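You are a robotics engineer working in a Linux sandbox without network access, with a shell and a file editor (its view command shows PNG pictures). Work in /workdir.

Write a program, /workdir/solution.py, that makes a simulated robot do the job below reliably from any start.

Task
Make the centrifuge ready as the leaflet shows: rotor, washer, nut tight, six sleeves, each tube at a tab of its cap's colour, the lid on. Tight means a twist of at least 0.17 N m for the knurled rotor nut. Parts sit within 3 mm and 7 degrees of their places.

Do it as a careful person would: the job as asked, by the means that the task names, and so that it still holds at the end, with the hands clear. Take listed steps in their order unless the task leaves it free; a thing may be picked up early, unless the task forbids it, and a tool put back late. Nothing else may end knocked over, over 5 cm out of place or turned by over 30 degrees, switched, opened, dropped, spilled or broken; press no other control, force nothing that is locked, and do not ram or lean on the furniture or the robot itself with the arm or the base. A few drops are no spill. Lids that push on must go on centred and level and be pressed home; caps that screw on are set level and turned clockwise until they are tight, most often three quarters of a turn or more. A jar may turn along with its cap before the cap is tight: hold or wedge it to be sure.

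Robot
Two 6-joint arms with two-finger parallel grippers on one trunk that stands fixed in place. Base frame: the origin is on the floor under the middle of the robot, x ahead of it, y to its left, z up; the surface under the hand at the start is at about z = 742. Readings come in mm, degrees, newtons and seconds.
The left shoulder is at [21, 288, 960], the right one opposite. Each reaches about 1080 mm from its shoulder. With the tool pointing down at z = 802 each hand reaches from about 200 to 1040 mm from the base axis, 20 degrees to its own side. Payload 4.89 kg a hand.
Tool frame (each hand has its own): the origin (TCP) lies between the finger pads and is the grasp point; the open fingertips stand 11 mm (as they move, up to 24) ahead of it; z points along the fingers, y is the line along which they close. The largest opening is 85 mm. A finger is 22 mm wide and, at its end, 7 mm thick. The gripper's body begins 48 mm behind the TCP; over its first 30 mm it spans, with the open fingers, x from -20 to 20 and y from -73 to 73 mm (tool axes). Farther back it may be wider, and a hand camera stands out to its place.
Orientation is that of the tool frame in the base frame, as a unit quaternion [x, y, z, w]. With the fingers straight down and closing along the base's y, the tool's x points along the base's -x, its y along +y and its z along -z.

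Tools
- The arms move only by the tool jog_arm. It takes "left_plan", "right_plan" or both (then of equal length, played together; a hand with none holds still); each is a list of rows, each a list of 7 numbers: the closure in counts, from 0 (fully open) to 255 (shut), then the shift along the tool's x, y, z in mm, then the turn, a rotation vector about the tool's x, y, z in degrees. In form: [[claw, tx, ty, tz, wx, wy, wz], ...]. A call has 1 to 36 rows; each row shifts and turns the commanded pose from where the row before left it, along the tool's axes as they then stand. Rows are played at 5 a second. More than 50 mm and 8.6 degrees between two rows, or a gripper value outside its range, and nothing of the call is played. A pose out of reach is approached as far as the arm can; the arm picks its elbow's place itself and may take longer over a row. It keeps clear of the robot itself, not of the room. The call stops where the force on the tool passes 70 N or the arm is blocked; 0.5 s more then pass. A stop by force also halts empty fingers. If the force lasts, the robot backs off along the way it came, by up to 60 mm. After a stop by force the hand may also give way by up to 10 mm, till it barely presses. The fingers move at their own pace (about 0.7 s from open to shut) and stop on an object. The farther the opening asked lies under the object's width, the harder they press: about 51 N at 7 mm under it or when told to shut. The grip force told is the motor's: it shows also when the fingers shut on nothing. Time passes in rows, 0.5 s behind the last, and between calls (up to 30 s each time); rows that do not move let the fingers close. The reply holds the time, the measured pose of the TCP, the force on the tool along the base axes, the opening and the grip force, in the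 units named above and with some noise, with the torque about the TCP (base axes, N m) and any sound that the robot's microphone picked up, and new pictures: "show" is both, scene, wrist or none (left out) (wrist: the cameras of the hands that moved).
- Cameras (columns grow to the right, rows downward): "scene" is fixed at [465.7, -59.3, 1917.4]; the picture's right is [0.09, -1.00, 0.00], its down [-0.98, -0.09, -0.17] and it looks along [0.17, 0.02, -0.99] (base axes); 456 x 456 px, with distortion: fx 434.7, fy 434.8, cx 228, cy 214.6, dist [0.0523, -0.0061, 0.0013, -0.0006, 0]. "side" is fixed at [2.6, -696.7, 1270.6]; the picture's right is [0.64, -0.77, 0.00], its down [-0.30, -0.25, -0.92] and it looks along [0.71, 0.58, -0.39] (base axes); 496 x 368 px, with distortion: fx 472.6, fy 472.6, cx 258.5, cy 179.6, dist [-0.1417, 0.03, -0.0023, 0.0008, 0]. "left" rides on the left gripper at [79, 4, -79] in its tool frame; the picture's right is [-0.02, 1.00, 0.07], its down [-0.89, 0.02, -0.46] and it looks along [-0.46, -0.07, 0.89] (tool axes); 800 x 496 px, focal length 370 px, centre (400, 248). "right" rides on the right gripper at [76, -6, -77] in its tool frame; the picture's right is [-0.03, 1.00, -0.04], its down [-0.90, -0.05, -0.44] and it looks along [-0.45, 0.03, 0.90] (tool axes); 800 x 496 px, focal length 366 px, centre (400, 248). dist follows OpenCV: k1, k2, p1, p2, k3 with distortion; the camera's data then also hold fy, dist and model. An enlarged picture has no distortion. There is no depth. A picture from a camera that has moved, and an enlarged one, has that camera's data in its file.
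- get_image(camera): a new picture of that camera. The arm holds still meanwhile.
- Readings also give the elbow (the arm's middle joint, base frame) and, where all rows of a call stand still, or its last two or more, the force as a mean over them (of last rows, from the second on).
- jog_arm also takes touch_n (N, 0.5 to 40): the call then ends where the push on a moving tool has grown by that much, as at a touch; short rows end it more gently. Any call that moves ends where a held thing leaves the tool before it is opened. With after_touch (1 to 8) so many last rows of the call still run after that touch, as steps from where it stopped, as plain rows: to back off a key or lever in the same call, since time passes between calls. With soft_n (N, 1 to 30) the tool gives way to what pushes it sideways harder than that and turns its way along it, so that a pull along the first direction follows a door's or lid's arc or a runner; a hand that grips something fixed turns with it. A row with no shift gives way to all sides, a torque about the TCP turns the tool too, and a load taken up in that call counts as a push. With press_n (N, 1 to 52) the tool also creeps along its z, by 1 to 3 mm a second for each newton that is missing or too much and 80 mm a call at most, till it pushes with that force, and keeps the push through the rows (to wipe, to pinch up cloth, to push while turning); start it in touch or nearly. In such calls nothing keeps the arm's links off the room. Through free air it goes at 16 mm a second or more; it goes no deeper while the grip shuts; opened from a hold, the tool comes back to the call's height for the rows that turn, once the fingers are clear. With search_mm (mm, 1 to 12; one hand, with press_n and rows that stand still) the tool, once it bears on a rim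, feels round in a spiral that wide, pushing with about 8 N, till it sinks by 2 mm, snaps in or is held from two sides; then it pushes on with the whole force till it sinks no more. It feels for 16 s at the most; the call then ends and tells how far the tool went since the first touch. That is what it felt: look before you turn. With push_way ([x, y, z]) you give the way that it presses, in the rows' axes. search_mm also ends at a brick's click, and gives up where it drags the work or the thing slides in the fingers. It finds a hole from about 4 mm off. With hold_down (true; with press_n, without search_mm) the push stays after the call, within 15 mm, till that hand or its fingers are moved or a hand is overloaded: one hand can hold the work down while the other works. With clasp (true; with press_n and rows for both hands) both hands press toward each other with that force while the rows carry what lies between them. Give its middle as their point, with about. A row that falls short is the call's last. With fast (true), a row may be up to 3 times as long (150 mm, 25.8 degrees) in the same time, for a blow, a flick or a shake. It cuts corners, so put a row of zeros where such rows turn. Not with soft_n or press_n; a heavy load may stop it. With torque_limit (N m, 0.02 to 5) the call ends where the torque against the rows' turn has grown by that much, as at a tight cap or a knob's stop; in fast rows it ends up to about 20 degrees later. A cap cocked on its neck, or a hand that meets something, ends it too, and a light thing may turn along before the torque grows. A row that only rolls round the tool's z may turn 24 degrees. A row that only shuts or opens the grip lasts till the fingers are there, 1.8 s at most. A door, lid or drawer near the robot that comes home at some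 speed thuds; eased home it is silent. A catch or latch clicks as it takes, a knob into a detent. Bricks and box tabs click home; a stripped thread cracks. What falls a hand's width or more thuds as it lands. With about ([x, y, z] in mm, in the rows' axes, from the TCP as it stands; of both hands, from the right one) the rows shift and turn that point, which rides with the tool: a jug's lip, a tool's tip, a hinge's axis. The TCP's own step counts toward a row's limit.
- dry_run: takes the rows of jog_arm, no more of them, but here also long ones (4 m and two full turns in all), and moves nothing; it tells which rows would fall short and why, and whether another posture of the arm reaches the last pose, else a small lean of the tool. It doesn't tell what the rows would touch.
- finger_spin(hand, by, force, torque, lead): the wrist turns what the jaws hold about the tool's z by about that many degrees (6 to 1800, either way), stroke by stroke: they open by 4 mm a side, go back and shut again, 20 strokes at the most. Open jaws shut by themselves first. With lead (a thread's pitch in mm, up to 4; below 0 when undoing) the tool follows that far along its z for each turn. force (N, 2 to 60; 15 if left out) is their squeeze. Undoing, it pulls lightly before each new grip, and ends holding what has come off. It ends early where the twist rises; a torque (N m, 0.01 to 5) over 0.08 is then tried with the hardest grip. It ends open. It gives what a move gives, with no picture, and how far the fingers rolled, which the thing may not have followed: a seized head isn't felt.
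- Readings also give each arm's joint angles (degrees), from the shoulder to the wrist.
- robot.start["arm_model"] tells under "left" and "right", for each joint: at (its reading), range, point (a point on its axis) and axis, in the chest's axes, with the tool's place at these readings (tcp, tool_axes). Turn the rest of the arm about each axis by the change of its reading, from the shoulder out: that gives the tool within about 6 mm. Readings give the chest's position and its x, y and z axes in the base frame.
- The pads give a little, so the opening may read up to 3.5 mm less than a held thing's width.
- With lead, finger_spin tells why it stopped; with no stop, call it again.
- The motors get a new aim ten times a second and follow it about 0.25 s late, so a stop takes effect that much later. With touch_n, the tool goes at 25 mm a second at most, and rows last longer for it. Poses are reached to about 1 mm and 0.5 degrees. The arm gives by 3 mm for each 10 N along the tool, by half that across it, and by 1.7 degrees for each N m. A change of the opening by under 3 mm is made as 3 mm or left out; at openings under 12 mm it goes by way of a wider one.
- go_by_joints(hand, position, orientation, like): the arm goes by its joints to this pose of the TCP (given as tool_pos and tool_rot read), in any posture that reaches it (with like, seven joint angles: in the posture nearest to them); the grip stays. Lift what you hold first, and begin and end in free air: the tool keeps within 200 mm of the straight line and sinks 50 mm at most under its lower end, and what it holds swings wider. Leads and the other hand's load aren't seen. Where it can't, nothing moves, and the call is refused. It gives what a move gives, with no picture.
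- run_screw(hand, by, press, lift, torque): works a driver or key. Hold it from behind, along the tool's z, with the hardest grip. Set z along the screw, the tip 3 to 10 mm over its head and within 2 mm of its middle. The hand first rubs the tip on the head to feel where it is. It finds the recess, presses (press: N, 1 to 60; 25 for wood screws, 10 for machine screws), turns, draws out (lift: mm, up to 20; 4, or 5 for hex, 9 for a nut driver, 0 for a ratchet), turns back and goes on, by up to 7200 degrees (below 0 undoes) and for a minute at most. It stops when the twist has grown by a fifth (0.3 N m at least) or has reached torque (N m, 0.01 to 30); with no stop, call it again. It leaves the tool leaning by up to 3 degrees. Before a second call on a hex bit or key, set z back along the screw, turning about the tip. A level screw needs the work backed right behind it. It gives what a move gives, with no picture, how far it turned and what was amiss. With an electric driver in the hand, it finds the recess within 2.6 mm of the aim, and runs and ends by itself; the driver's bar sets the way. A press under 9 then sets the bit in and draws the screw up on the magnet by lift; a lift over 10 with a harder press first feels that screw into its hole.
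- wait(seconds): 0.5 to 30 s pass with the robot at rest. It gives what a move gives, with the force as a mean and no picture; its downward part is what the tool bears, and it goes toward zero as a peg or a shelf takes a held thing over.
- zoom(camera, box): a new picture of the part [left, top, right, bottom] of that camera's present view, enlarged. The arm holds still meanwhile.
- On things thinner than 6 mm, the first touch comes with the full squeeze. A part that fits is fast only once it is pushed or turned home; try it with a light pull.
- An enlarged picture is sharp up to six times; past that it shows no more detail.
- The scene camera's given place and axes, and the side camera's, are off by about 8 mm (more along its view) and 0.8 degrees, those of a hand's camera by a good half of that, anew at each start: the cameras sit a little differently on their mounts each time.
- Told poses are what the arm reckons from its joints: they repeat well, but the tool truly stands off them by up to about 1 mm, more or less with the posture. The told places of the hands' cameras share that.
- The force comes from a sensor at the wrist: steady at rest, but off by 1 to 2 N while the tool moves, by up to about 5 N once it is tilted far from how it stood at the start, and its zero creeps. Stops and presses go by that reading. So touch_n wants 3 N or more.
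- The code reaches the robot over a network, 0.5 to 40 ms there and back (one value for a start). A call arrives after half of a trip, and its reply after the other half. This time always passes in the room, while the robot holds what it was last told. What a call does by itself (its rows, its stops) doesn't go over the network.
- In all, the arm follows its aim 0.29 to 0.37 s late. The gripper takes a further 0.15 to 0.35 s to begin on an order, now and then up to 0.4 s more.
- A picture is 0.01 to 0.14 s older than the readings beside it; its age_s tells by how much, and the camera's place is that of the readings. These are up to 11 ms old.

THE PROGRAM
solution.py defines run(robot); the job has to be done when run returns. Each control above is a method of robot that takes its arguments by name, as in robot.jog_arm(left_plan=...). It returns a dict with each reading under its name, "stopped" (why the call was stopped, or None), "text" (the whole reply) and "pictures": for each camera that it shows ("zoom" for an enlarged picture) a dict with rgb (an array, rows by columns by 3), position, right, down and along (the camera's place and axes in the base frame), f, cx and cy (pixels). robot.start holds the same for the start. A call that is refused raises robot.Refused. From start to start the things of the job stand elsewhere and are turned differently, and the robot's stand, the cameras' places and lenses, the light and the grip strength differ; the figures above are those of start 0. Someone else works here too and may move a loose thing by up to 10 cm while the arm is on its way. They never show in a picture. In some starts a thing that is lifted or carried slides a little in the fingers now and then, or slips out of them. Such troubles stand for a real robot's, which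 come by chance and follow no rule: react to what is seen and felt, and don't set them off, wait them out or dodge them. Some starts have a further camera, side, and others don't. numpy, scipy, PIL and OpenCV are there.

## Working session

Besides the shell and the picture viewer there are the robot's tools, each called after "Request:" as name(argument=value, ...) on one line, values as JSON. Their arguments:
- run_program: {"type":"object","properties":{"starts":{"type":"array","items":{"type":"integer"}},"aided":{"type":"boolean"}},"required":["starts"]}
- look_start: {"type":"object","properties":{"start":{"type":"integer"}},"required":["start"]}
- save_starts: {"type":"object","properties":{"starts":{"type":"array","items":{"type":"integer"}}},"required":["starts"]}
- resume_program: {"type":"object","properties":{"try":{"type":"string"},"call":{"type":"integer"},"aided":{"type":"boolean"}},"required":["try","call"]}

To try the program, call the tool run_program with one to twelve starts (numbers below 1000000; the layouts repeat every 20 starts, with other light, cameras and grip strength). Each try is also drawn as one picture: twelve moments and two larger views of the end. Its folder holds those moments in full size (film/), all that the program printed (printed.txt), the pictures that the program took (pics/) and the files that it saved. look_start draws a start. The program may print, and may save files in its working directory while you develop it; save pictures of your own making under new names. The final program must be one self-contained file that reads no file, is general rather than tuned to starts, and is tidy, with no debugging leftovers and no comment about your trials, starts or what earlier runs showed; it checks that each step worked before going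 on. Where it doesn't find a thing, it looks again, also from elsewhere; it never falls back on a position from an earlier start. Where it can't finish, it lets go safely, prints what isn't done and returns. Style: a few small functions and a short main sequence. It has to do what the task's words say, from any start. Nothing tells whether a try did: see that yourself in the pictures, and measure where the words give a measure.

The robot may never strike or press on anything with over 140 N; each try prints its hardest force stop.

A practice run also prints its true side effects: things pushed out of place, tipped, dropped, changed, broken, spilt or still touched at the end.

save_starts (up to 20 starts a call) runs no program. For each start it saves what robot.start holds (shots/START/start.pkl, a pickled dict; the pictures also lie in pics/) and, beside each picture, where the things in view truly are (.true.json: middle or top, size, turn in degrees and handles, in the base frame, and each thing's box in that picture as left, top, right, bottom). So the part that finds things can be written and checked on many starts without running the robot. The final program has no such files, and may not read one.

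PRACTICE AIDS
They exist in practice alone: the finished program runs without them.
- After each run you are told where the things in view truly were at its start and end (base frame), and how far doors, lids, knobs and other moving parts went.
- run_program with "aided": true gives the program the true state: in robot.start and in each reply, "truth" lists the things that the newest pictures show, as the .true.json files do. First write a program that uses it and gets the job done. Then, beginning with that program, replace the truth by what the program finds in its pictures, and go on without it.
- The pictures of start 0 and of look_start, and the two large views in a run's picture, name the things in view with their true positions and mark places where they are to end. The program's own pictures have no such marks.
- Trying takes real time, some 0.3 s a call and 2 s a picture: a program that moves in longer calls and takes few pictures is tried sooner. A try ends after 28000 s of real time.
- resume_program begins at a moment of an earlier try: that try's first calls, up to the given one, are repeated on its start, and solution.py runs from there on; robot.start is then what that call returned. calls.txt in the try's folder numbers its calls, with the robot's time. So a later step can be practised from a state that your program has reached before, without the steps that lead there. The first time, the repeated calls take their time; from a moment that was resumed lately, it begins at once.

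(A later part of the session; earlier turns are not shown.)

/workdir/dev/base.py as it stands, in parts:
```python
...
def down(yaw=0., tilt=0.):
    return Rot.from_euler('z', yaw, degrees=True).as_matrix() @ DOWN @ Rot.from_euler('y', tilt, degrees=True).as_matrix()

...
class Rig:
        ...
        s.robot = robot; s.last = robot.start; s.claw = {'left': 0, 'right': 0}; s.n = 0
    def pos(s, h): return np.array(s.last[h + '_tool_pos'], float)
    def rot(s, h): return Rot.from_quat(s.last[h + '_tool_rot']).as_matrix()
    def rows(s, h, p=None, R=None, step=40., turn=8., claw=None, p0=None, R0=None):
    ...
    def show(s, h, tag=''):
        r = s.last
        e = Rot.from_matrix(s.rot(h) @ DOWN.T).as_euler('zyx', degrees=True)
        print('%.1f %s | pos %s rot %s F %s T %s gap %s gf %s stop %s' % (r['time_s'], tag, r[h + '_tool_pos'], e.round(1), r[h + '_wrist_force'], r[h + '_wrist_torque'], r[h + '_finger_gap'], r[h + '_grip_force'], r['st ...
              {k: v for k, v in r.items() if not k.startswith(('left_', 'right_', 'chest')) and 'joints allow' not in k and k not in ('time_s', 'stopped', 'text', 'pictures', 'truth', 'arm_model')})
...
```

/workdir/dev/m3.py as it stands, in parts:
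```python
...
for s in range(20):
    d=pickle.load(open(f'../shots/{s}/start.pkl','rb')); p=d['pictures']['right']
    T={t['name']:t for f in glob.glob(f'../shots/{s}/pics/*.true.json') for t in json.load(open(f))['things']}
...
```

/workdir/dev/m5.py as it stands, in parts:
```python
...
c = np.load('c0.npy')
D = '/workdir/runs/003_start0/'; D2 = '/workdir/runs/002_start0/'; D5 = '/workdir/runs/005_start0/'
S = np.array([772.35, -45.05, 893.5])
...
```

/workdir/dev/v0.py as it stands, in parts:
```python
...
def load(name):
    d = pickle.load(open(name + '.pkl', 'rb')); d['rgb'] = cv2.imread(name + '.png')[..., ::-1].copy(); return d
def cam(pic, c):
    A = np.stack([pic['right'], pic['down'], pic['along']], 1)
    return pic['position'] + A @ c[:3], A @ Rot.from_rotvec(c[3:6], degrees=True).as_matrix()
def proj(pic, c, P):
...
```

View /workdir/pics/a.png

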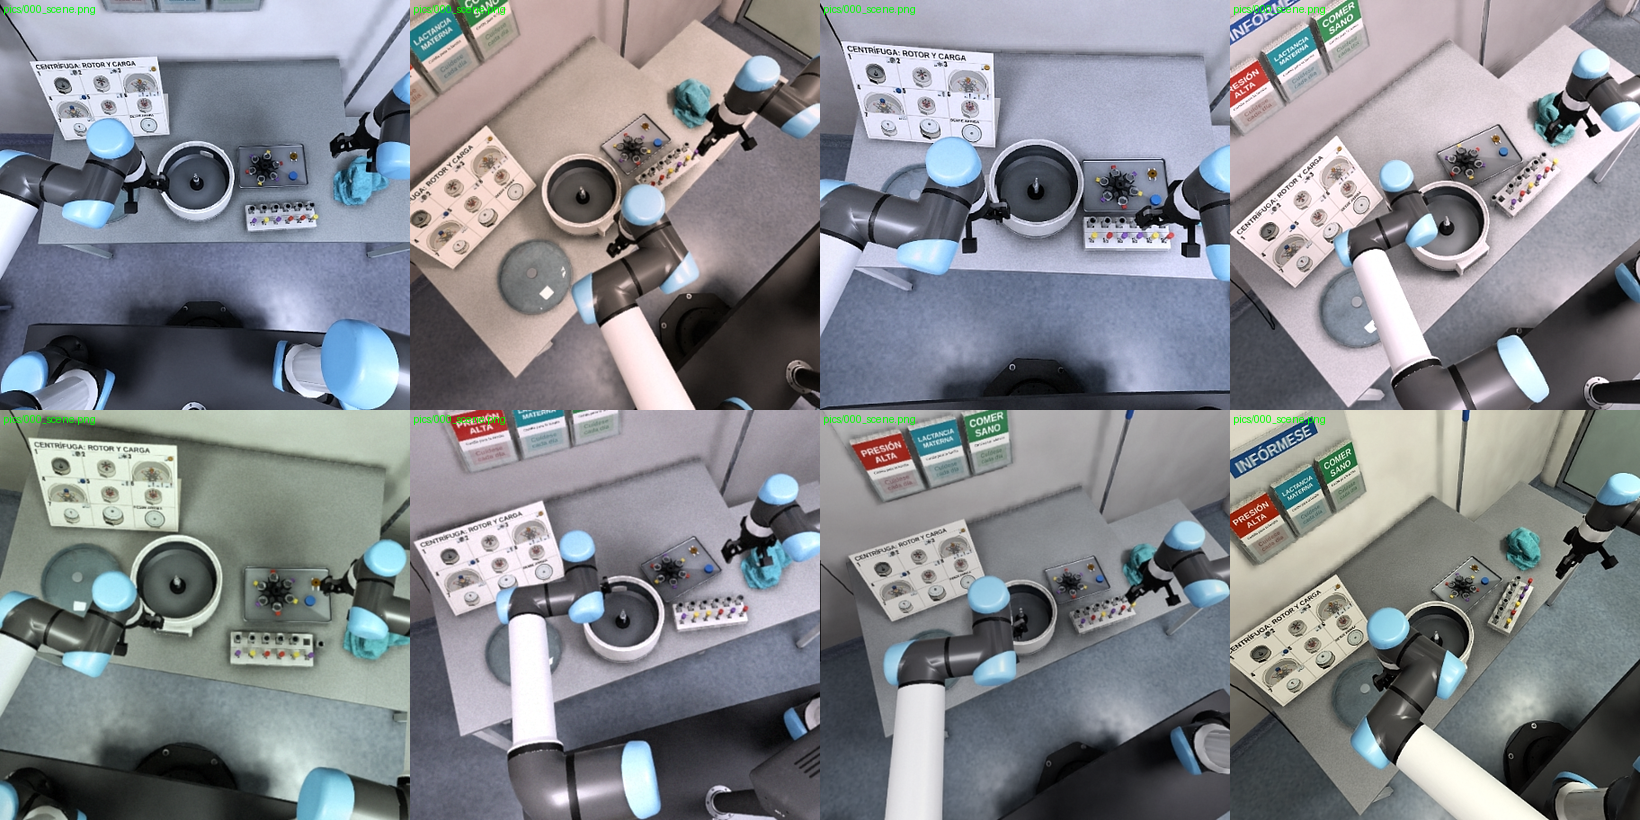

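```bash
mkdir -p /workdir/src && cd /workdir && cat > src/1_geometry.py <<'E'
"""Makes the benchtop centrifuge ready: rotor, washer, nut, sleeves, tubes, lid.

Lengths are in mm and angles in degrees. A pose is a 4 x 4 matrix in the base
frame. A part's own frame has its origin in the middle of its top, with z up.
"""
from dataclasses import dataclass, replace
from functools import cached_property

import cv2
import numpy as np
from numpy.linalg import inv, norm
from scipy.spatial.transform import Rotation


class Trouble(Exception):
    """A step could not be done."""


# ---------------------------------------------------------------- geometry

def pose(position=(0, 0, 0), rotation=(0, 0, 0)):
    """The pose with this position and this rotation vector."""
    matrix = np.eye(4)
    matrix[:3, :3] = cv2.Rodrigues(np.radians(np.asarray(rotation, float)))[0]
    matrix[:3, 3] = position
    return matrix


def spin(angle):
    return pose(rotation=(0, 0, angle))


def raised(frame, height):
    return pose((0, 0, height)) @ frame


def apply(frame, points):
    return np.asarray(points, float) @ frame[:3, :3].T + frame[:3, 3]


def rotation_of(frame):
    return Rotation.from_matrix(frame[:3, :3]).as_rotvec(degrees=True)


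def heading(vector):
    return np.degrees(np.arctan2(vector[1], vector[0]))


def lean_of(frame):
    """The angle between a frame's z axis and the vertical, up or down."""
    return np.degrees(np.arccos(min(1, abs(frame[2, 2]))))


def apart(one, other):
    """The level distance between two poses."""
    return norm(one[:2, 3] - other[:2, 3])


def polar(radius, angle):
    return radius * np.cos(np.radians(angle)), radius * np.sin(np.radians(angle))


def pointing(position, yaw=0, tilt=0):
    """A tool pose with the fingers down; tilt leans them away from the camera."""
    return pose(position, (0, 0, yaw)) @ pose(rotation=(0, 180 - tilt, 0))


E
cat > src/2_shapes.py <<'E'
# ------------------------------------------------------------------ shapes

@dataclass(frozen=True)
class Shape:
    """What a part looks like, in its own frame."""
    name: str
    circles: tuple = ()      # sharp round edges: (x, y, radius, z)
    drums: tuple = ()        # solid cylinders: (x, y, radius, top, bottom)
    lines: tuple = ()        # straight edges: (start, end, outward normals)
    marks: tuple = ()        # to find it by: (x, y, a radius or a colour) ...
    mark_z: float = 0        # ... all at this height
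    pixel: float = 1         # the resolution that suits the marks
    yaws: tuple = (0,)       # the turns in which it looks different

    def outline(self, eye):
        """Points on the edges that show from eye, and the edges' directions."""
        points, ways = [], []
        for x, y, radius, z in self.circles:
            angles = np.linspace(0, 360, int(10 * radius ** .5), endpoint=False)
            flat = np.stack([*polar(1, angles), 0 * angles], 1)
            points.append((x, y, z) + radius * flat)
            ways.append(np.cross((0, 0, 1), flat))
        straight = [(a, b) for a, b, normals in self.lines
                    if max(np.dot(normals, eye - a)) > 0]
        for x, y, radius, top, bottom in self.drums:
            level = eye[:2] - (x, y)
            if norm(level) > 1.5 * radius:
                spread = np.degrees(np.arccos(radius / norm(level)))
                for angle in heading(level) - spread, heading(level) + spread:
                    side = np.add((x, y), polar(radius, angle))
                    straight.append(((*side, top), (*side, bottom)))
        for a, b in straight:
            way = np.subtract(b, a)
            shares = np.linspace(.15, .85, int(np.clip(norm(way) / 2, 2, 10)))
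            points.append(a + shares[:, None] * way)
            ways.append(np.tile(way / norm(way), (len(shares), 1)))
        points, ways = np.concatenate(points), np.concatenate(ways)
        shown = ~self.hides(points, eye)
        return points[shown], ways[shown]

    def hides(self, points, eye):
        """Which of these points lie behind a drum as seen from eye."""
        ray = eye - points
        hidden = np.zeros(len(points), bool)
        for x, y, radius, top, bottom in self.drums:
            ends = (np.array([[top - .3], [bottom + .3]]) - points[:, 2]) / ray[:, 2]
            first, last = ends.min(0).clip(0, 1), ends.max(0).clip(0, 1)
            start, way = points[:, :2] - (x, y), ray[:, :2]
            nearest = np.clip(-(start * way).sum(1) / (way * way).sum(1), first, last)
            miss = norm(start + nearest[:, None] * way, axis=1)
            hidden |= (last > first) & (miss < radius - .1)
        return hidden


def box_edges(x, y, top, bottom):
    """The edges of an upright box that stands on something."""
    corners = [(x, y), (-x, y), (-x, -y), (x, -y)]
    faces = [(0, 1, 0), (-1, 0, 0), (0, -1, 0), (1, 0, 0)]
    edges = []
    for k in range(4):
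        a, b = corners[k - 1], corners[k]
        edges += [((*a, top), (*b, top), (faces[k - 1], (0, 0, 1))),
                  ((*a, bottom), (*b, bottom), (faces[k - 1],)),
                  ((*b, top), (*b, bottom), (faces[k - 1], faces[k]))]
    return tuple(edges)


HUES = {'red': 4, 'brass': 37, 'yellow': 47, 'blue': 214, 'purple': 276}
TABS = ('red', 'yellow', 'purple') * 2
RINGS = tuple(polar(50, 60 * k) for k in range(6))

BOWL = Shape('centrifuge', circles=((0, 0, 120.6, -25.25), (0, 0, 135.8, -15.75)),
             marks=((0, 0, 120.6),), mark_z=-25.25, pixel=2.5)
SPINDLE = Shape('spindle', circles=((0, 0, 3, 0), (0, 0, 9.7, -48.4)),
                drums=((0, 0, 4, -2, -13), (0, 0, 3.5, -13, -21)),
                lines=box_edges(5.9, 3.9, -21.5, -48))
ROTOR = Shape('rotor',
              circles=tuple((*ring, r, -18) for ring in RINGS for r in (14.65, 11.1)),
              drums=((0, 0, 15, 0, -18),),
              marks=tuple((*ring, r) for ring in RINGS for r in (14.65, 10.7))
              + tuple((*polar(69.7, 60 * k), tab) for k, tab in enumerate(TABS)),
              mark_z=-18, pixel=1.5, yaws=tuple(range(0, 180, 3)))
WASHER = Shape('washer', circles=((0, 0, 14, 0), (0, 0, 14, -5), (0, 0, 4.3, 0)),
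               drums=((0, 0, 14, 0, -5),),
               marks=((0, 0, 14), (0, 0, 4.3), (9, 0, 'brass'), (-9, 0, 'brass')))
NUT = Shape('nut', circles=((0, 0, 16.1, 0),), drums=((0, 0, 16.6, -1, -20),),
            marks=((0, 0, 16.3), (8, 0, 'blue'), (-8, 0, 'blue')))
SLEEVE = Shape('sleeve', circles=((0, 0, 11.9, 0), (0, 0, 7.9, 0), (0, 0, 11.9, -14)),
               drums=((0, 0, 12, 0, -14), (0, 0, 9.6, -14, -62)),
               marks=((0, 0, 11.9), (0, 0, 7.9)))
TUBES = {colour: Shape(colour + ' tube', circles=((0, 0, 7.7, -.3), (0, 0, 7.9, -16)),
                       drums=((0, 0, 8, -1, -16), (0, 0, 6.5, -16, -80)),
                       marks=((0, 0, 7.8), (0, 0, colour))) for colour in TABS}
LID = Shape('lid', circles=((0, 0, 128, -80),), drums=((0, 0, 17, -3, -20),),
            marks=((0, 0, 128),), mark_z=-80, pixel=2.5)


E
cat > src/3_vision.py <<'E'
# ------------------------------------------------------------------ vision

def sample(image, pixels, method=cv2.INTER_LINEAR):
    """The image's values at a 2-D array of pixel positions."""
    return cv2.remap(image, pixels.astype(np.float32), None, method,
                     borderMode=cv2.BORDER_REPLICATE)


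def edge_field(image):
    """Per pixel, cos and sin of twice the edge's angle, faded out in mere grain."""
    dx, dy = (cv2.Sobel(image, cv2.CV_32F, *order, scale=.125) for order in ((1, 0), (0, 1)))
    power = (dx * dx + dy * dy).sum(2)
    field = np.dstack([(dx * dx - dy * dy).sum(2), (2 * dx * dy).sum(2)])
    return field / (power + 4 * np.median(power) + .02)[..., None]


class View:
    """One picture of a hand's camera."""

    def __init__(self, picture, hand):
        self.rgb, self.f = picture['rgb'], picture['f']
        self.centre = np.array([picture['cx'], picture['cy']]) - .5
        self.told = np.eye(4)
        self.told[:3] = np.transpose([picture[k] for k in ('right', 'down', 'along', 'position')])
        self.hand, self.tool, self.gap = hand, hand.pose, hand.gap

    @property
    def camera(self):
        return self.told @ self.hand.mount

    @cached_property
    def smooth(self):
        return cv2.GaussianBlur(np.sqrt(self.rgb.astype(np.float32) + 4), (0, 0), .8)

    @cached_property
    def field(self):
        return edge_field(self.smooth)

    @cached_property
    def hsv(self):
        """Hue, saturation and value, with the colour cast taken out."""
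        rgb = cv2.GaussianBlur(self.rgb.astype(np.float32) + 1, (0, 0), 1)
        grey = (rgb.min(2) > .65 * rgb.max(2)) & (rgb.max(2) < 240)
        cast = rgb[grey].sum(0) + 1
        return cv2.cvtColor(rgb * (cast.mean() / cast), cv2.COLOR_RGB2HSV)

    def likeness(self, colour):
        """Per pixel, from 0 to 1, how well it has that colour."""
        hue, saturation, value = cv2.split(self.hsv)
        off = abs((hue - HUES[colour] + 180) % 360 - 180)
        return (np.clip((24 - off) / 10, 0, 1) * np.clip((saturation - .15) / .2, 0, 1)
                * np.clip(value * saturation / 25, 0, 1))

    def project(self, points, camera=None):
        local = apply(inv(self.camera if camera is None else camera), points)
        return self.centre + self.f * local[..., :2] / np.maximum(local[..., 2:], 1)

    @cached_property
    def free(self):
        """1 where neither the fingers nor the picture's border are in the way."""
        mask = np.zeros(self.rgb.shape[:2], np.uint8)
        mask[3:-3, 3:-3] = 1
        inner = self.gap / 2 - 1
        for side in -1, 1:
            for half, spans in ((12.5, ((FINGERTIP + 1, 0, 10), (-20, 0, 14))),
                                (16, ((-16, 2, 26), (-45, -12, 73 - inner), (-70, -inner, 70)))):
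                corners = [(x, side * (inner + y), z) for x in (-half, half)
                           for z, *across in spans for y in across]
                pixels = self.project(apply(self.tool, corners))
                cv2.fillConvexPoly(mask, cv2.convexHull(pixels.astype(np.int32)), 0)
        return mask

    def outline(self, shape, frame):
        """The shape's edge points that show here, their pixels and their normals."""
        points, ways = shape.outline(apply(inv(frame), self.camera[:3, 3]))
        pixels = self.project(apply(frame, points))
        along = self.project(apply(frame, points + .01 * ways)) - pixels
        normals = along[:, ::-1] * (1, -1) / (norm(along, axis=1, keepdims=True) + 1e-12)
        shown = sample(self.free, pixels[None], cv2.INTER_NEAREST)[0] > 0
        return points[shown], pixels[shown], normals[shown]

    def snap(self, pixels, normals, reach):
        """The likeliest edge along each normal, and how far it can be trusted."""
        steps = np.linspace(-reach, reach, 41)
        line = pixels[:, None] + steps[:, None] * normals[:, None]
        ahead, behind = (sample(self.smooth, line + half * normals[:, None], cv2.INTER_CUBIC)
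                         for half in (.6, -.6))
        slope = norm(ahead - behind, axis=2)
        trust = agreement(sample(self.field, line), normals[:, None]).clip(0)
        peak = (slope >= np.roll(slope, 1, 1)) & (slope > np.roll(slope, -1, 1))
        peak[:, [0, -1]] = False
        best = (peak * trust * slope ** .5 * np.exp(-(steps / reach) ** 2)).argmax(1).clip(1)
        rows = np.arange(len(best))
        a, b, c = (slope[rows, best + k] for k in (-1, 0, 1))
        between = np.clip((a - c) / np.minimum(a - 2 * b + c, -1e-6) / 2, -1, 1)
        offset = steps[best] + between * (steps[1] - steps[0])
        return pixels + offset[:, None] * normals, (peak * trust)[rows, best]


def agreement(field, normals):
    """From -1 to 1, how well the edges in an edge field have these normals."""
    x, y = normals[..., 0], normals[..., 1]
    return field[..., 0] * (x * x - y * y) + field[..., 1] * 2 * x * y


def support(shape, frame, views):
    """From 0 to 1, how well the pictures show the shape in that pose."""
    scores = [np.zeros(4)]
    for view in views:
        _, pixels, normals = view.outline(shape, frame)
        if len(pixels):
            scores.append(agreement(sample(view.field, pixels[None])[0], normals))
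    return np.concatenate(scores).mean()


def nudged(frame, change):
    """The frame shifted, and turned about its own origin, along the base's axes."""
    return pose(frame[:3, 3] + change[:3], change[3:6]) @ pose(-frame[:3, 3]) @ frame


def fit(shape, guess, views, doubt, reach=2.5):
    """The pose near guess in which the shape's edges match those in the pictures.

    doubt tells how far each of x, y, z and the three turns may be off. With six
    more values the camera's seat on the hand is corrected as well.
    """
    doubt = np.asarray(doubt, float)
    hand, mount = views[0].hand, views[0].hand.mount
    state = np.zeros(len(doubt))

    def adopt(state):
        change = state * doubt
        if len(change) > 6:
            hand.mount = mount @ pose(change[6:9], change[9:])
        return nudged(guess, change)

    def misses(state, matches):
        frame = adopt(state)
        return np.concatenate([((view.project(apply(frame, points)) - found) * normals).sum(1)
                               for view, points, found, normals in matches])

    for narrowing in 1, 1, .7, .5, .35, .25, .2:
        frame, matches, trusts, widths = adopt(state), [], [], []
        for view in views:
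            points, pixels, normals = view.outline(shape, frame)
            if len(points):
                scale = view.f / norm(view.camera[:3, 3] - frame[:3, 3])
                width = max(2, narrowing * reach * scale)
                found, trust = view.snap(pixels, normals, width)
                matches.append((view, points, found, normals))
                trusts.append(trust / (.7 + .1 * scale) ** 2)
                widths.append(np.full(len(points), width))
        if not matches:
            break
        slopes = np.transpose([misses(state + .01 * unit, matches) for unit in np.eye(len(state))])
        miss = misses(state, matches)
        slopes = (slopes - miss[:, None]) / .01
        for share in 1, .5, .3:
            weights = np.concatenate(trusts) / (1 + (miss / share / np.concatenate(widths)) ** 2) ** 2
            step = -np.linalg.solve(slopes.T * weights @ slopes + np.eye(len(state)),
                                    slopes.T * weights @ miss + state)
            state, miss = state + step, miss + slopes @ step
    return adopt(state)


def mark_map(view, mark, pixels, field, pixel):
    """For each point of a plan view, how well a mark (a colour or a circle) lies there."""
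    if isinstance(mark, str):
        return cv2.GaussianBlur(sample(view.likeness(mark), pixels), (0, 0), 2.5 / pixel)
    size = int(mark / pixel) + 3
    y, x = np.mgrid[-size:size + 1, -size:size + 1]
    ring = np.exp(-(np.hypot(x, y) - mark / pixel) ** 2)
    kernel = ring / ring.sum() * np.exp(2j * np.arctan2(y, x))
    return (cv2.filter2D(field[..., 0], -1, kernel.real)
            + cv2.filter2D(field[..., 1], -1, kernel.imag))


def candidates(shape, view, centre, half, count):
    """Poses within half of centre where the shape may stand upright, likeliest first."""
    steps = np.arange(-half, half + 1e-6, shape.pixel)
    margin = max(np.hypot(x, y) + (5 if isinstance(m, str) else m) for x, y, m in shape.marks)
    pad = int(margin / shape.pixel) + 3
    across = np.arange(-pad, len(steps) + pad) * shape.pixel - half
    x, y = np.meshgrid(across, across)
    pixels = view.project(np.dstack([x, y, 0 * x + shape.mark_z]) + centre)
    free = sample(view.free, pixels, cv2.INTER_NEAREST)
    field = edge_field(sample(view.smooth, pixels)) * free[..., None]
    maps = {m: mark_map(view, m, pixels, field, shape.pixel) for m in {m for *_, m in shape.marks}}
    scores = []
    for yaw in shape.yaws:
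        kinds = {}
        for x, y, mark in shape.marks:
            left, top = pad + np.rint(apply(spin(yaw), (x, y, 0))[:2] / shape.pixel).astype(int)
            part = maps[mark][top:top + len(steps), left:left + len(steps)]
            kinds.setdefault(isinstance(mark, str), []).append(part)
        scores.append(np.prod([sum(parts) / len(parts) for parts in kinds.values()], 0))
    score, turn = np.max(scores, 0), np.argmax(scores, 0)
    found = []
    while len(found) < count and score.max() > .15:
        row, column = np.unravel_index(score.argmax(), score.shape)
        found.append(pose(np.add(centre, (steps[column], steps[row], 0)),
                          (0, 0, shape.yaws[turn[row, column]])))
        SCORES.append(score.max())
        cv2.circle(score, (int(column), int(row)), 12, 0, -1)
    return found


SCORES = []
FINGERTIP = 23.5
E
cat > dev/off.py <<'E'
import sys, glob, json, pickle, time, os
import numpy as np, cv2
np.set_printoptions(precision=2, suppress=True, linewidth=200)
exec(''.join(open(f).read() for f in sorted(glob.glob('/workdir/src/*.py'))))
class H:
    def __init__(s): s.mount = np.eye(4)
def quatpose(p, q):
    T = np.eye(4); T[:3, :3] = Rotation.from_quat(q).as_matrix(); T[:3, 3] = p; return T
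def mk(pic, read, side, h):
    h.pose = quatpose(read[side + '_tool_pos'], read[side + '_tool_rot']); h.gap = read[side + '_finger_gap']
    return View(pic, h)
def old(name, h, side='right'):
    d = pickle.load(open('/workdir/runs/' + name + '.pkl', 'rb')); d['rgb'] = cv2.imread('/workdir/runs/' + name + '.png')[..., ::-1].copy()
    return mk(d, d['read'], side, h)
def shot(s):
    d = pickle.load(open(f'/workdir/shots/{s}/start.pkl', 'rb')); T = {}
    for f in glob.glob(f'/workdir/shots/{s}/pics/*.true.json'):
        for t in json.load(open(f))['things']: T[(t['name'], tuple(t['centre']))] = t
    return {k: mk(d['pictures'][k], d, k, H()) for k in ('left', 'right')}, list(T.values())
def show(T): return '%s lean %s yaw %.1f' % (T[:3, 3], np.degrees(T[:2, 2]).round(1), heading(T[:, 0]))
def overlay(view, items, crop=40, size=None, mask=True, rot=True):
    im = view.rgb[..., ::-1].copy()
    if mask: im[view.free == 0] = (im[view.free == 0] * .7 + (60, 0, 60)).clip(0, 255)
    px = [view.outline(s, T)[1] for s, T in items]
    lo, hi = np.zeros(2, int), np.array(im.shape[1::-1])
    if crop and len(px) and len(np.concatenate(px)):
        a = np.concatenate(px); lo = np.maximum(a.min(0) - crop, 0).astype(int); hi = np.minimum(a.max(0) + crop, hi).astype(int)
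    im = im[lo[1]:hi[1], lo[0]:hi[0]]
    k = 1 if size is None else min(size[0] / im.shape[1], size[1] / im.shape[0])
    im = cv2.resize(im, None, fx=k, fy=k, interpolation=cv2.INTER_CUBIC if k > 1 else cv2.INTER_AREA)
    for p in px:
        for u, v in (p - lo + .5) * k - .5: cv2.circle(im, (int(round(u * 16)), int(round(v * 16))), 16, (0, 255, 0), -1, cv2.LINE_AA, 4)
    return im[::-1, ::-1].copy() if rot else im
def sheet(name, ims, cols, labels=None):
    h, w = max(i.shape[0] for i in ims), max(i.shape[1] for i in ims)
    W = np.zeros((h * ((len(ims) + cols - 1) // cols), w * cols, 3), np.uint8)
    for k, i in enumerate(ims):
        y, x = k // cols * h, k % cols * w
        W[y:y + i.shape[0], x:x + i.shape[1]] = i
        if labels: cv2.putText(W, str(labels[k]), (x + 3, y + 14), 0, .45, (0, 255, 255), 1, cv2.LINE_AA)
    cv2.imwrite('/workdir/pics/%s.png' % name, W)
E
cat > dev/t1.py <<'E'
exec(open('/workdir/dev/off.py').read())
h = H(); c = np.load('dev/c0.npy'); h.mount = pose(c[:3], c[3:6])
names = ['002_start0/rotor_right', '003_start0/claw150_right', '003_start0/claw255_right', '005_start0/scarry0_right']
sheet('a', [overlay(old(n, h), [], crop=0) for n in names], 2)
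for s in range(20):
    V, T = shot(s)
    tab = [t for t in T if 'benchtop' in t['name']][0]['foot_top_z'][0]
    print('==', s)
    for shape, key, side, z, n in [(ROTOR, 'six', 'right', 742 + 34, 2), (WASHER, 'washer', 'right', tab + 17, 2), (NUT, 'xx', 'right', tab + 24, 2), (SLEEVE, 'sleeve', 'right', tab + 72, 9), (TUBES['red'], 'red', 'right', tab + 92, 3), (TUBES['yellow'], 'yellow', 'right', tab + 92, 3), (TUBES['purple'], 'purple', 'right', tab + 92, 3), (BOWL, 'bench', 'left', tab + 152, 2), (LID, 'lid', 'left', tab + 84, 2)]:
        SCORES.clear(); t0 = time.time()
        C = candidates(shape, V[side], np.array([650, -300 if side == 'right' else 200, z]), 330, n); t1 = time.time()
        P = np.array([t['centre'][:2] for t in T if key in t['name']] or [[0, 0]])
        out = []
        for c_, sc in zip(C, SCORES):
            F = fit(shape, c_, [V[side]], [3, 3, 5, 1, 1, 3 if shape is ROTOR else 0])
            out.append('%.2f/%.2f:%d' % (sc, support(shape, F, [V[side]]), norm(P - F[:2, 3], axis=1).min()))
        print('  %-12s %.1fs %.1fs' % (shape.name, t1 - t0, time.time() - t1), ' '.join(out))
E
python dev/t1.py
```

```text
== 0
  rotor        0.4s 0.0s 0.69/0.79:6
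  washer       0.1s 0.0s 0.77/0.61:7 0.31/0.36:211
  nut          0.1s 0.0s 0.89/0.80:866 0.36/0.46:856
  sleeve       0.1s 0.1s 0.86/0.49:94 0.82/0.47:112 0.81/0.59:7 0.79/0.48:51 0.78/0.46:88 0.78/0.51:26 0.74/0.58:7 0.74/0.59:8 0.73/0.58:7
  red tube     0.1s 0.0s 0.71/0.61:7 0.70/0.66:7 0.56/0.10:110
  yellow tube  0.1s 0.0s 0.81/0.62:7 0.73/0.64:7 0.56/0.28:157
  purple tube  0.1s 0.0s 0.74/0.62:8 0.62/0.61:7 0.43/0.21:19
  centrifuge   0.0s 0.0s 0.67/0.65:6 0.40/0.22:80
  lid          0.0s 0.0s 0.59/0.59:13 0.39/0.33:17
== 1
  rotor        0.3s 0.0s 0.65/0.80:6
  washer       0.1s 0.0s 0.84/0.76:6 0.16/0.21:269
  nut          0.1s 0.0s 0.83/0.80:802 0.27/0.31:810
  sleeve       0.1s 0.1s 0.93/0.77:5 0.92/0.73:5 0.90/0.71:5 0.88/0.74:5 0.84/0.74:4 0.78/0.70:4 0.72/0.47:111 0.71/0.50:185 0.71/0.47:159
  red tube     0.1s 0.0s 0.77/0.67:3 0.58/0.18:203 0.56/0.72:5
  yellow tube  0.1s 0.0s 0.83/0.71:4 0.58/0.33:229 0.47/0.36:138
  purple tube  0.1s 0.0s 0.45/0.15:152 0.36/0.74:5 0.20/0.44:5
  centrifuge   0.0s 0.0s 0.51/0.67:9 0.45/0.21:62
  lid          0.0s 0.0s 0.61/0.76:16 0.50/0.43:361
== 2
  rotor        0.2s 0.0s 0.39/0.86:4
  washer       0.1s 0.0s 0.77/0.65:4 0.32/0.38:200
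  nut          0.1s 0.0s 0.85/0.79:839 0.32/0.36:830
  sleeve       0.1s 0.1s 0.89/0.62:4 0.86/0.53:59 0.84/0.52:79 0.80/0.57:4 0.77/0.56:4 0.74/0.59:4 0.72/0.59:4 0.69/0.60:5 0.62/0.59:52
  red tube     0.1s 0.0s 0.82/0.72:3 0.81/0.70:4 0.55/0.28:122
  yellow tube  0.1s 0.0s 0.83/0.66:4 0.81/0.64:4 0.51/0.25:151
  purple tube  0.1s 0.0s 0.77/0.66:4 0.76/0.64:3 0.28/0.12:86
  centrifuge   0.0s 0.0s 0.65/0.65:9 0.45/0.36:23
  lid          0.0s 0.0s 0.61/0.61:13 0.49/0.45:365
== 3
  rotor        0.3s 0.0s 0.73/0.84:0
  washer       0.1s 0.0s 0.83/0.69:1 0.31/0.36:224
  nut          0.1s 0.0s 0.84/0.77:831 0.33/0.37:818
  sleeve       0.1s 0.1s 0.87/0.68:3 0.86/0.61:5 0.80/0.65:4 0.79/0.49:92 0.79/0.47:74 0.78/0.47:114 0.77/0.54:123 0.75/0.65:3 0.74/0.42:46
  red tube     0.1s 0.0s 0.78/0.68:5 0.77/0.69:4 0.56/0.10:63
  yellow tube  0.1s 0.0s 0.78/0.67:3 0.77/0.64:4 0.53/0.19:79
  purple tube  0.1s 0.0s 0.78/0.69:3 0.76/0.74:3 0.29/0.19:126
  centrifuge   0.0s 0.0s 0.44/0.16:89 0.37/0.91:4
  lid          0.0s 0.0s 0.53/0.56:7 0.39/0.32:345
== 4
  rotor        0.2s 0.0s 0.39/0.82:4
  washer       0.1s 0.0s 0.86/0.73:6 0.27/0.32:248
  nut          0.1s 0.0s 0.81/0.76:900 0.32/0.26:895
  sleeve       0.1s 0.1s 0.80/0.66:2 0.80/0.56:6 0.77/0.59:5 0.74/0.58:89 0.74/0.54:3 0.74/0.48:128 0.73/0.54:4 0.72/0.57:5 0.71/0.44:87
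  red tube     0.1s 0.0s 0.85/0.72:3 0.82/0.70:4 0.56/0.19:137
  yellow tube  0.1s 0.0s 0.87/0.70:5 0.82/0.69:4 0.62/0.14:111
  purple tube  0.1s 0.0s 0.80/0.65:5 0.79/0.67:6 0.49/0.31:7
  centrifuge   0.0s 0.0s 0.59/0.92:2 0.41/0.21:88
  lid          0.0s 0.0s 0.52/0.64:5 0.36/0.44:361
== 5
  rotor        0.3s 0.0s 0.71/0.80:2
  washer       0.1s 0.0s 0.79/0.67:3 0.16/0.31:270
  nut          0.1s 0.0s 0.80/0.74:771 0.29/0.26:757
  sleeve       0.1s 0.1s 0.81/0.52:142 0.80/0.66:2 0.79/0.54:162 0.78/0.49:178 0.77/0.69:4 0.75/0.51:109 0.72/0.67:1 0.71/0.65:1 0.69/0.57:2
  red tube     0.1s 0.0s 0.87/0.76:0 0.80/0.80:1 0.50/0.19:142
  yellow tube  0.1s 0.0s 0.81/0.66:0 0.77/0.69:0 0.50/0.06:123
  purple tube  0.1s 0.0s 0.75/0.75:0 0.73/0.77:1 0.48/0.17:154
  centrifuge   0.0s 0.0s 0.84/0.92:5 0.49/0.24:30
  lid          0.0s 0.0s 0.66/0.48:3 0.59/0.45:316
== 6
  rotor        0.2s 0.0s 0.53/0.85:1
  washer       0.1s 0.0s 0.82/0.72:0 0.19/0.18:59
  nut          0.1s 0.0s 0.83/0.79:853 0.27/0.20:853
  sleeve       0.1s 0.1s 0.86/0.64:1 0.81/0.54:76 0.80/0.57:99 0.77/0.68:2 0.77/0.72:2 0.76/0.58:136 0.76/0.63:2 0.75/0.62:1 0.75/0.61:1
  red tube     0.1s 0.0s 0.89/0.78:1 0.74/0.66:1 0.59/0.11:130
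  yellow tube  0.1s 0.0s 0.78/0.70:1 0.52/0.26:13 0.51/0.30:229
  purple tube  0.1s 0.0s 0.73/0.70:0 0.67/0.72:1 0.39/0.14:97
  centrifuge   0.0s 0.0s 0.59/0.89:2 0.41/0.14:75
  lid          0.0s 0.0s 0.70/0.60:7 0.58/0.48:387
== 7
  rotor        0.3s 0.0s 0.72/0.80:12
  washer       0.1s 0.0s 0.83/0.70:13 0.29/0.29:288
  nut          0.1s 0.0s 0.86/0.80:816 0.42/0.32:802
  sleeve       0.1s 0.1s 0.91/0.69:11 0.84/0.61:11 0.83/0.54:121 0.82/0.50:80 0.80/0.65:11 0.78/0.50:64 0.78/0.57:11 0.77/0.58:11 0.76/0.53:109
  red tube     0.1s 0.0s 0.83/0.71:11 0.83/0.71:11 0.54/0.20:103
  yellow tube  0.1s 0.0s 0.82/0.69:10 0.75/0.64:11 0.56/0.28:169
  purple tube  0.1s 0.0s 0.83/0.70:10 0.75/0.64:10 0.54/0.18:92
  centrifuge   0.0s 0.0s 0.81/0.91:7 0.40/0.23:66
  lid          0.0s 0.0s 0.71/0.60:4 0.49/0.41:26
== 8
  rotor        0.2s 0.0s 0.73/0.81:3
  washer       0.1s 0.0s 0.82/0.72:2 0.18/0.21:179
  nut          0.1s 0.0s 0.86/0.81:776 0.31/0.33:770
  sleeve       0.1s 0.1s 0.88/0.71:2 0.83/0.73:3 0.81/0.74:3 0.80/0.71:4 0.80/0.69:3 0.79/0.51:164 0.79/0.56:137 0.78/0.56:96 0.77/0.50:80
  red tube     0.1s 0.0s 0.84/0.81:3 0.73/0.65:2 0.65/0.23:146
  yellow tube  0.1s 0.0s 0.84/0.75:4 0.74/0.70:3 0.57/0.22:213
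  purple tube  0.1s 0.0s 0.80/0.72:2 0.80/0.64:2 0.27/0.09:106
  centrifuge   0.0s 0.0s 0.55/0.73:5 0.37/0.13:66
  lid          0.0s 0.0s 0.64/0.52:8 0.58/0.43:344
== 9
  rotor        0.3s 0.0s 0.50/0.79:3
  washer       0.1s 0.0s 0.85/0.72:5 0.22/0.32:230
  nut          0.1s 0.0s 0.85/0.81:780 0.44/0.35:768
  sleeve       0.1s 0.1s 0.84/0.65:3 0.83/0.51:195 0.79/0.73:3 0.78/0.65:5 0.78/0.66:2 0.74/0.63:2 0.74/0.52:119 0.72/0.50:157 0.67/0.58:3
  red tube     0.1s 0.0s 0.90/0.76:5 0.83/0.70:3 0.55/0.18:201
  yellow tube  0.1s 0.0s 0.83/0.75:3 0.75/0.70:5 0.57/0.33:186
  purple tube  0.1s 0.0s 0.81/0.69:4 0.79/0.66:3 0.60/0.19:149
  centrifuge   0.0s 0.0s 0.51/0.34:23 0.34/0.39:9
  lid          0.0s 0.0s 0.51/0.37:365 0.45/0.45:377
== 10
  rotor        0.2s 0.0s 0.59/0.80:3
  washer       0.1s 0.0s 0.80/0.70:5 0.16/0.22:95
  nut          0.1s 0.0s 0.87/0.77:814 0.23/0.26:821
  sleeve       0.1s 0.1s 0.92/0.93:2 0.92/0.78:2 0.91/0.73:2 0.89/0.73:2 0.89/0.80:3 0.86/0.58:147 0.86/0.65:170 0.82/0.51:91 0.79/0.56:153
  red tube     0.1s 0.0s 0.48/0.14:121 0.18/0.20:221
  yellow tube  0.1s 0.0s 0.64/0.19:209 0.57/0.20:150 0.31/0.15:203
  purple tube  0.1s 0.0s 0.36/0.09:202 0.33/0.14:173
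  centrifuge   0.0s 0.0s 0.70/0.82:14 0.44/0.22:60
  lid          0.0s 0.0s 0.59/0.70:6 0.56/0.49:320
== 11
  rotor        0.3s 0.0s 0.68/0.79:0
  washer       0.1s 0.0s 0.84/0.71:2 0.23/0.32:218
  nut          0.1s 0.0s 0.83/0.78:791 0.33/0.29:779
  sleeve       0.1s 0.1s 0.76/0.50:125 0.76/0.63:3 0.75/0.62:3 0.73/0.71:2 0.72/0.65:3 0.71/0.48:163 0.71/0.48:130 0.70/0.44:87 0.70/0.60:2
  red tube     0.1s 0.0s 0.84/0.78:3 0.83/0.73:2 0.53/0.17:197
  yellow tube  0.1s 0.0s 0.86/0.74:2 0.83/0.71:2 0.63/0.20:128
  purple tube  0.1s 0.0s 0.79/0.72:2 0.73/0.64:2 0.51/0.13:119
  centrifuge   0.0s 0.0s 0.71/0.66:3 0.46/0.19:57
  lid          0.0s 0.0s 0.65/0.58:8 0.64/0.63:306
== 12
  rotor        0.2s 0.0s 0.56/0.76:1
  washer       0.1s 0.0s 0.85/0.83:2
  nut          0.1s 0.0s 0.89/0.68:760
  sleeve       0.1s 0.1s 0.78/0.59:112 0.76/0.59:100 0.69/0.59:128 0.68/0.46:152 0.67/0.56:167 0.66/0.51:170 0.50/0.37:184 0.49/0.34:145 0.39/0.32:84
  red tube     0.1s 0.0s 0.51/0.25:228 0.39/0.18:188
  yellow tube  0.1s 0.0s 0.62/0.40:225 0.40/0.33:132 0.30/0.16:246
  purple tube  0.1s 0.0s 0.39/0.24:181 0.21/0.09:204
  centrifuge   0.0s 0.0s 0.83/0.87:7 0.50/0.26:36
  lid          0.0s 0.0s 0.65/0.53:10 0.61/0.50:304
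== 13
  rotor        0.3s 0.0s 0.68/0.77:7
  washer       0.1s 0.0s 0.82/0.67:12 0.28/0.33:327
  nut          0.1s 0.0s 0.86/0.80:882 0.41/0.32:872
  sleeve       0.1s 0.1s 0.86/0.61:9 0.73/0.61:6 0.73/0.49:174 0.72/0.56:7 0.71/0.51:8 0.70/0.51:173 0.69/0.54:5 0.69/0.38:96 0.67/0.45:137
  red tube     0.1s 0.0s 0.90/0.74:5 0.80/0.74:7 0.66/0.20:121
  yellow tube  0.1s 0.0s 0.90/0.72:6 0.77/0.72:7 0.66/0.29:193
  purple tube  0.1s 0.0s 0.85/0.75:3 0.70/0.69:5 0.48/0.27:148
  centrifuge   0.0s 0.0s 0.65/0.81:9 0.43/0.23:67
  lid          0.0s 0.0s 0.63/0.69:8 0.44/0.42:26
== 14
  rotor        0.2s 0.0s 0.55/0.82:7
  washer       0.1s 0.0s 0.81/0.71:5 0.19/0.23:88
  nut          0.1s 0.0s 0.82/0.78:801 0.31/0.33:791
  sleeve       0.1s 0.1s 0.81/0.55:133 0.81/0.80:4 0.81/0.73:4 0.80/0.53:109 0.76/0.54:166 0.76/0.65:4 0.75/0.68:6 0.72/0.62:5 0.71/0.46:125
  red tube     0.1s 0.0s 0.83/0.70:6 0.72/0.73:5 0.58/0.14:131
  yellow tube  0.1s 0.0s 0.88/0.71:7 0.81/0.65:5 0.58/0.21:151
  purple tube  0.1s 0.0s 0.76/0.68:4 0.57/0.73:6 0.34/0.15:223
  centrifuge   0.0s 0.0s 0.64/0.90:3 0.38/0.13:84
  lid          0.0s 0.0s 0.62/0.62:13 0.46/0.40:21
== 15
  rotor        0.3s 0.0s 0.69/0.74:1
  washer       0.1s 0.0s 0.77/0.66:1 0.19/0.25:62
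  nut          0.1s 0.0s 0.82/0.78:718 0.21/0.19:707
  sleeve       0.1s 0.1s 0.87/0.59:113 0.84/0.69:1 0.83/0.56:180 0.78/0.49:161 0.77/0.45:117 0.77/0.50:93 0.76/0.56:156 0.76/0.59:0 0.74/0.65:0
  red tube     0.1s 0.0s 0.85/0.72:1 0.79/0.71:1 0.58/0.19:157
  yellow tube  0.1s 0.0s 0.79/0.64:1 0.75/0.70:1 0.51/0.25:241
  purple tube  0.1s 0.0s 0.73/0.65:0 0.70/0.54:2 0.49/0.12:121
  centrifuge   0.0s 0.0s 0.88/0.95:7 0.46/0.27:37
  lid          0.0s 0.0s 0.70/0.44:7 0.59/0.42:364
== 16
  rotor        0.2s 0.0s 0.72/0.82:10
  washer       0.1s 0.0s 0.78/0.65:7 0.32/0.39:240
  nut          0.1s 0.0s 0.86/0.78:878 0.49/0.46:867
  sleeve       0.1s 0.1s 0.91/0.63:7 0.86/0.48:157 0.85/0.48:129 0.85/0.52:100 0.80/0.49:142 0.78/0.48:72 0.77/0.62:6 0.75/0.46:87 0.75/0.60:7
  red tube     0.1s 0.0s 0.82/0.69:6 0.71/0.74:7 0.60/0.11:86
  yellow tube  0.1s 0.0s 0.79/0.70:6 0.74/0.60:4 0.59/0.04:111
  purple tube  0.1s 0.0s 0.78/0.57:5 0.63/0.64:5 0.31/0.11:8
  centrifuge   0.0s 0.0s 0.68/0.66:11 0.40/0.31:50
  lid          0.0s 0.0s 0.59/0.66:7 0.48/0.50:398
== 17
  rotor        0.3s 0.0s 0.67/0.86:1
  washer       0.1s 0.0s 0.87/0.86:2
  nut          0.1s 0.0s 0.63/0.76:646 0.24/0.50:649
  sleeve       0.1s 0.1s 0.74/0.73:131 0.72/0.65:118 0.68/0.58:146 0.68/0.54:186 0.64/0.69:171 0.62/0.59:200 0.58/0.57:179 0.42/0.49:159 0.37/0.18:148
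  red tube     0.1s 0.0s 0.26/0.16:243 0.25/0.16:174
  yellow tube  0.1s 0.0s 0.54/0.54:255 0.44/0.41:228 0.23/0.10:198
  purple tube  0.1s 0.0s 0.43/0.21:271 0.16/0.27:164
  centrifuge   0.0s 0.0s 0.79/0.53:4 0.50/0.26:26
  lid          0.0s 0.0s 0.78/0.60:0 0.61/0.55:352
== 18
  rotor        0.2s 0.0s 0.66/0.75:4
  washer       0.1s 0.0s 0.75/0.63:3 0.28/0.28:254
  nut          0.1s 0.0s 0.78/0.76:814 0.47/0.50:803
  sleeve       0.1s 0.1s 0.77/0.49:110 0.77/0.53:2 0.76/0.56:3 0.76/0.41:173 0.75/0.45:152 0.75/0.53:4 0.74/0.46:184 0.73/0.41:131 0.66/0.47:101
  red tube     0.1s 0.0s 0.76/0.60:3 0.75/0.67:3 0.64/0.09:130
  yellow tube  0.1s 0.0s 0.80/0.65:4 0.79/0.62:3 0.54/0.32:199
  purple tube  0.1s 0.0s 0.78/0.69:3 0.63/0.58:3 0.56/0.12:152
  centrifuge   0.0s 0.0s 0.76/0.94:7 0.42/0.19:72
  lid          0.0s 0.0s 0.57/0.52:347 0.56/0.67:7
== 19
  rotor        0.3s 0.0s 0.70/0.75:3
  washer       0.1s 0.0s 0.77/0.65:3 0.17/0.14:56
  nut          0.1s 0.0s 0.84/0.78:750 0.25/0.25:738
  sleeve       0.1s 0.1s 0.87/0.58:144 0.86/0.55:102 0.84/0.73:1 0.83/0.58:163 0.81/0.71:1 0.79/0.61:1 0.78/0.52:141 0.76/0.46:98 0.75/0.61:1
  red tube     0.1s 0.0s 0.89/0.80:2 0.82/0.73:0 0.56/0.08:134
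  yellow tube  0.1s 0.0s 0.85/0.72:1 0.78/0.64:1 0.60/0.28:224
  purple tube  0.1s 0.0s 0.79/0.64:2 0.79/0.75:0 0.34/0.07:106
  centrifuge   0.0s 0.0s 0.84/0.94:9 0.47/0.19:43
  lid          0.0s 0.0s 0.75/0.56:8 0.59/0.42:370
```

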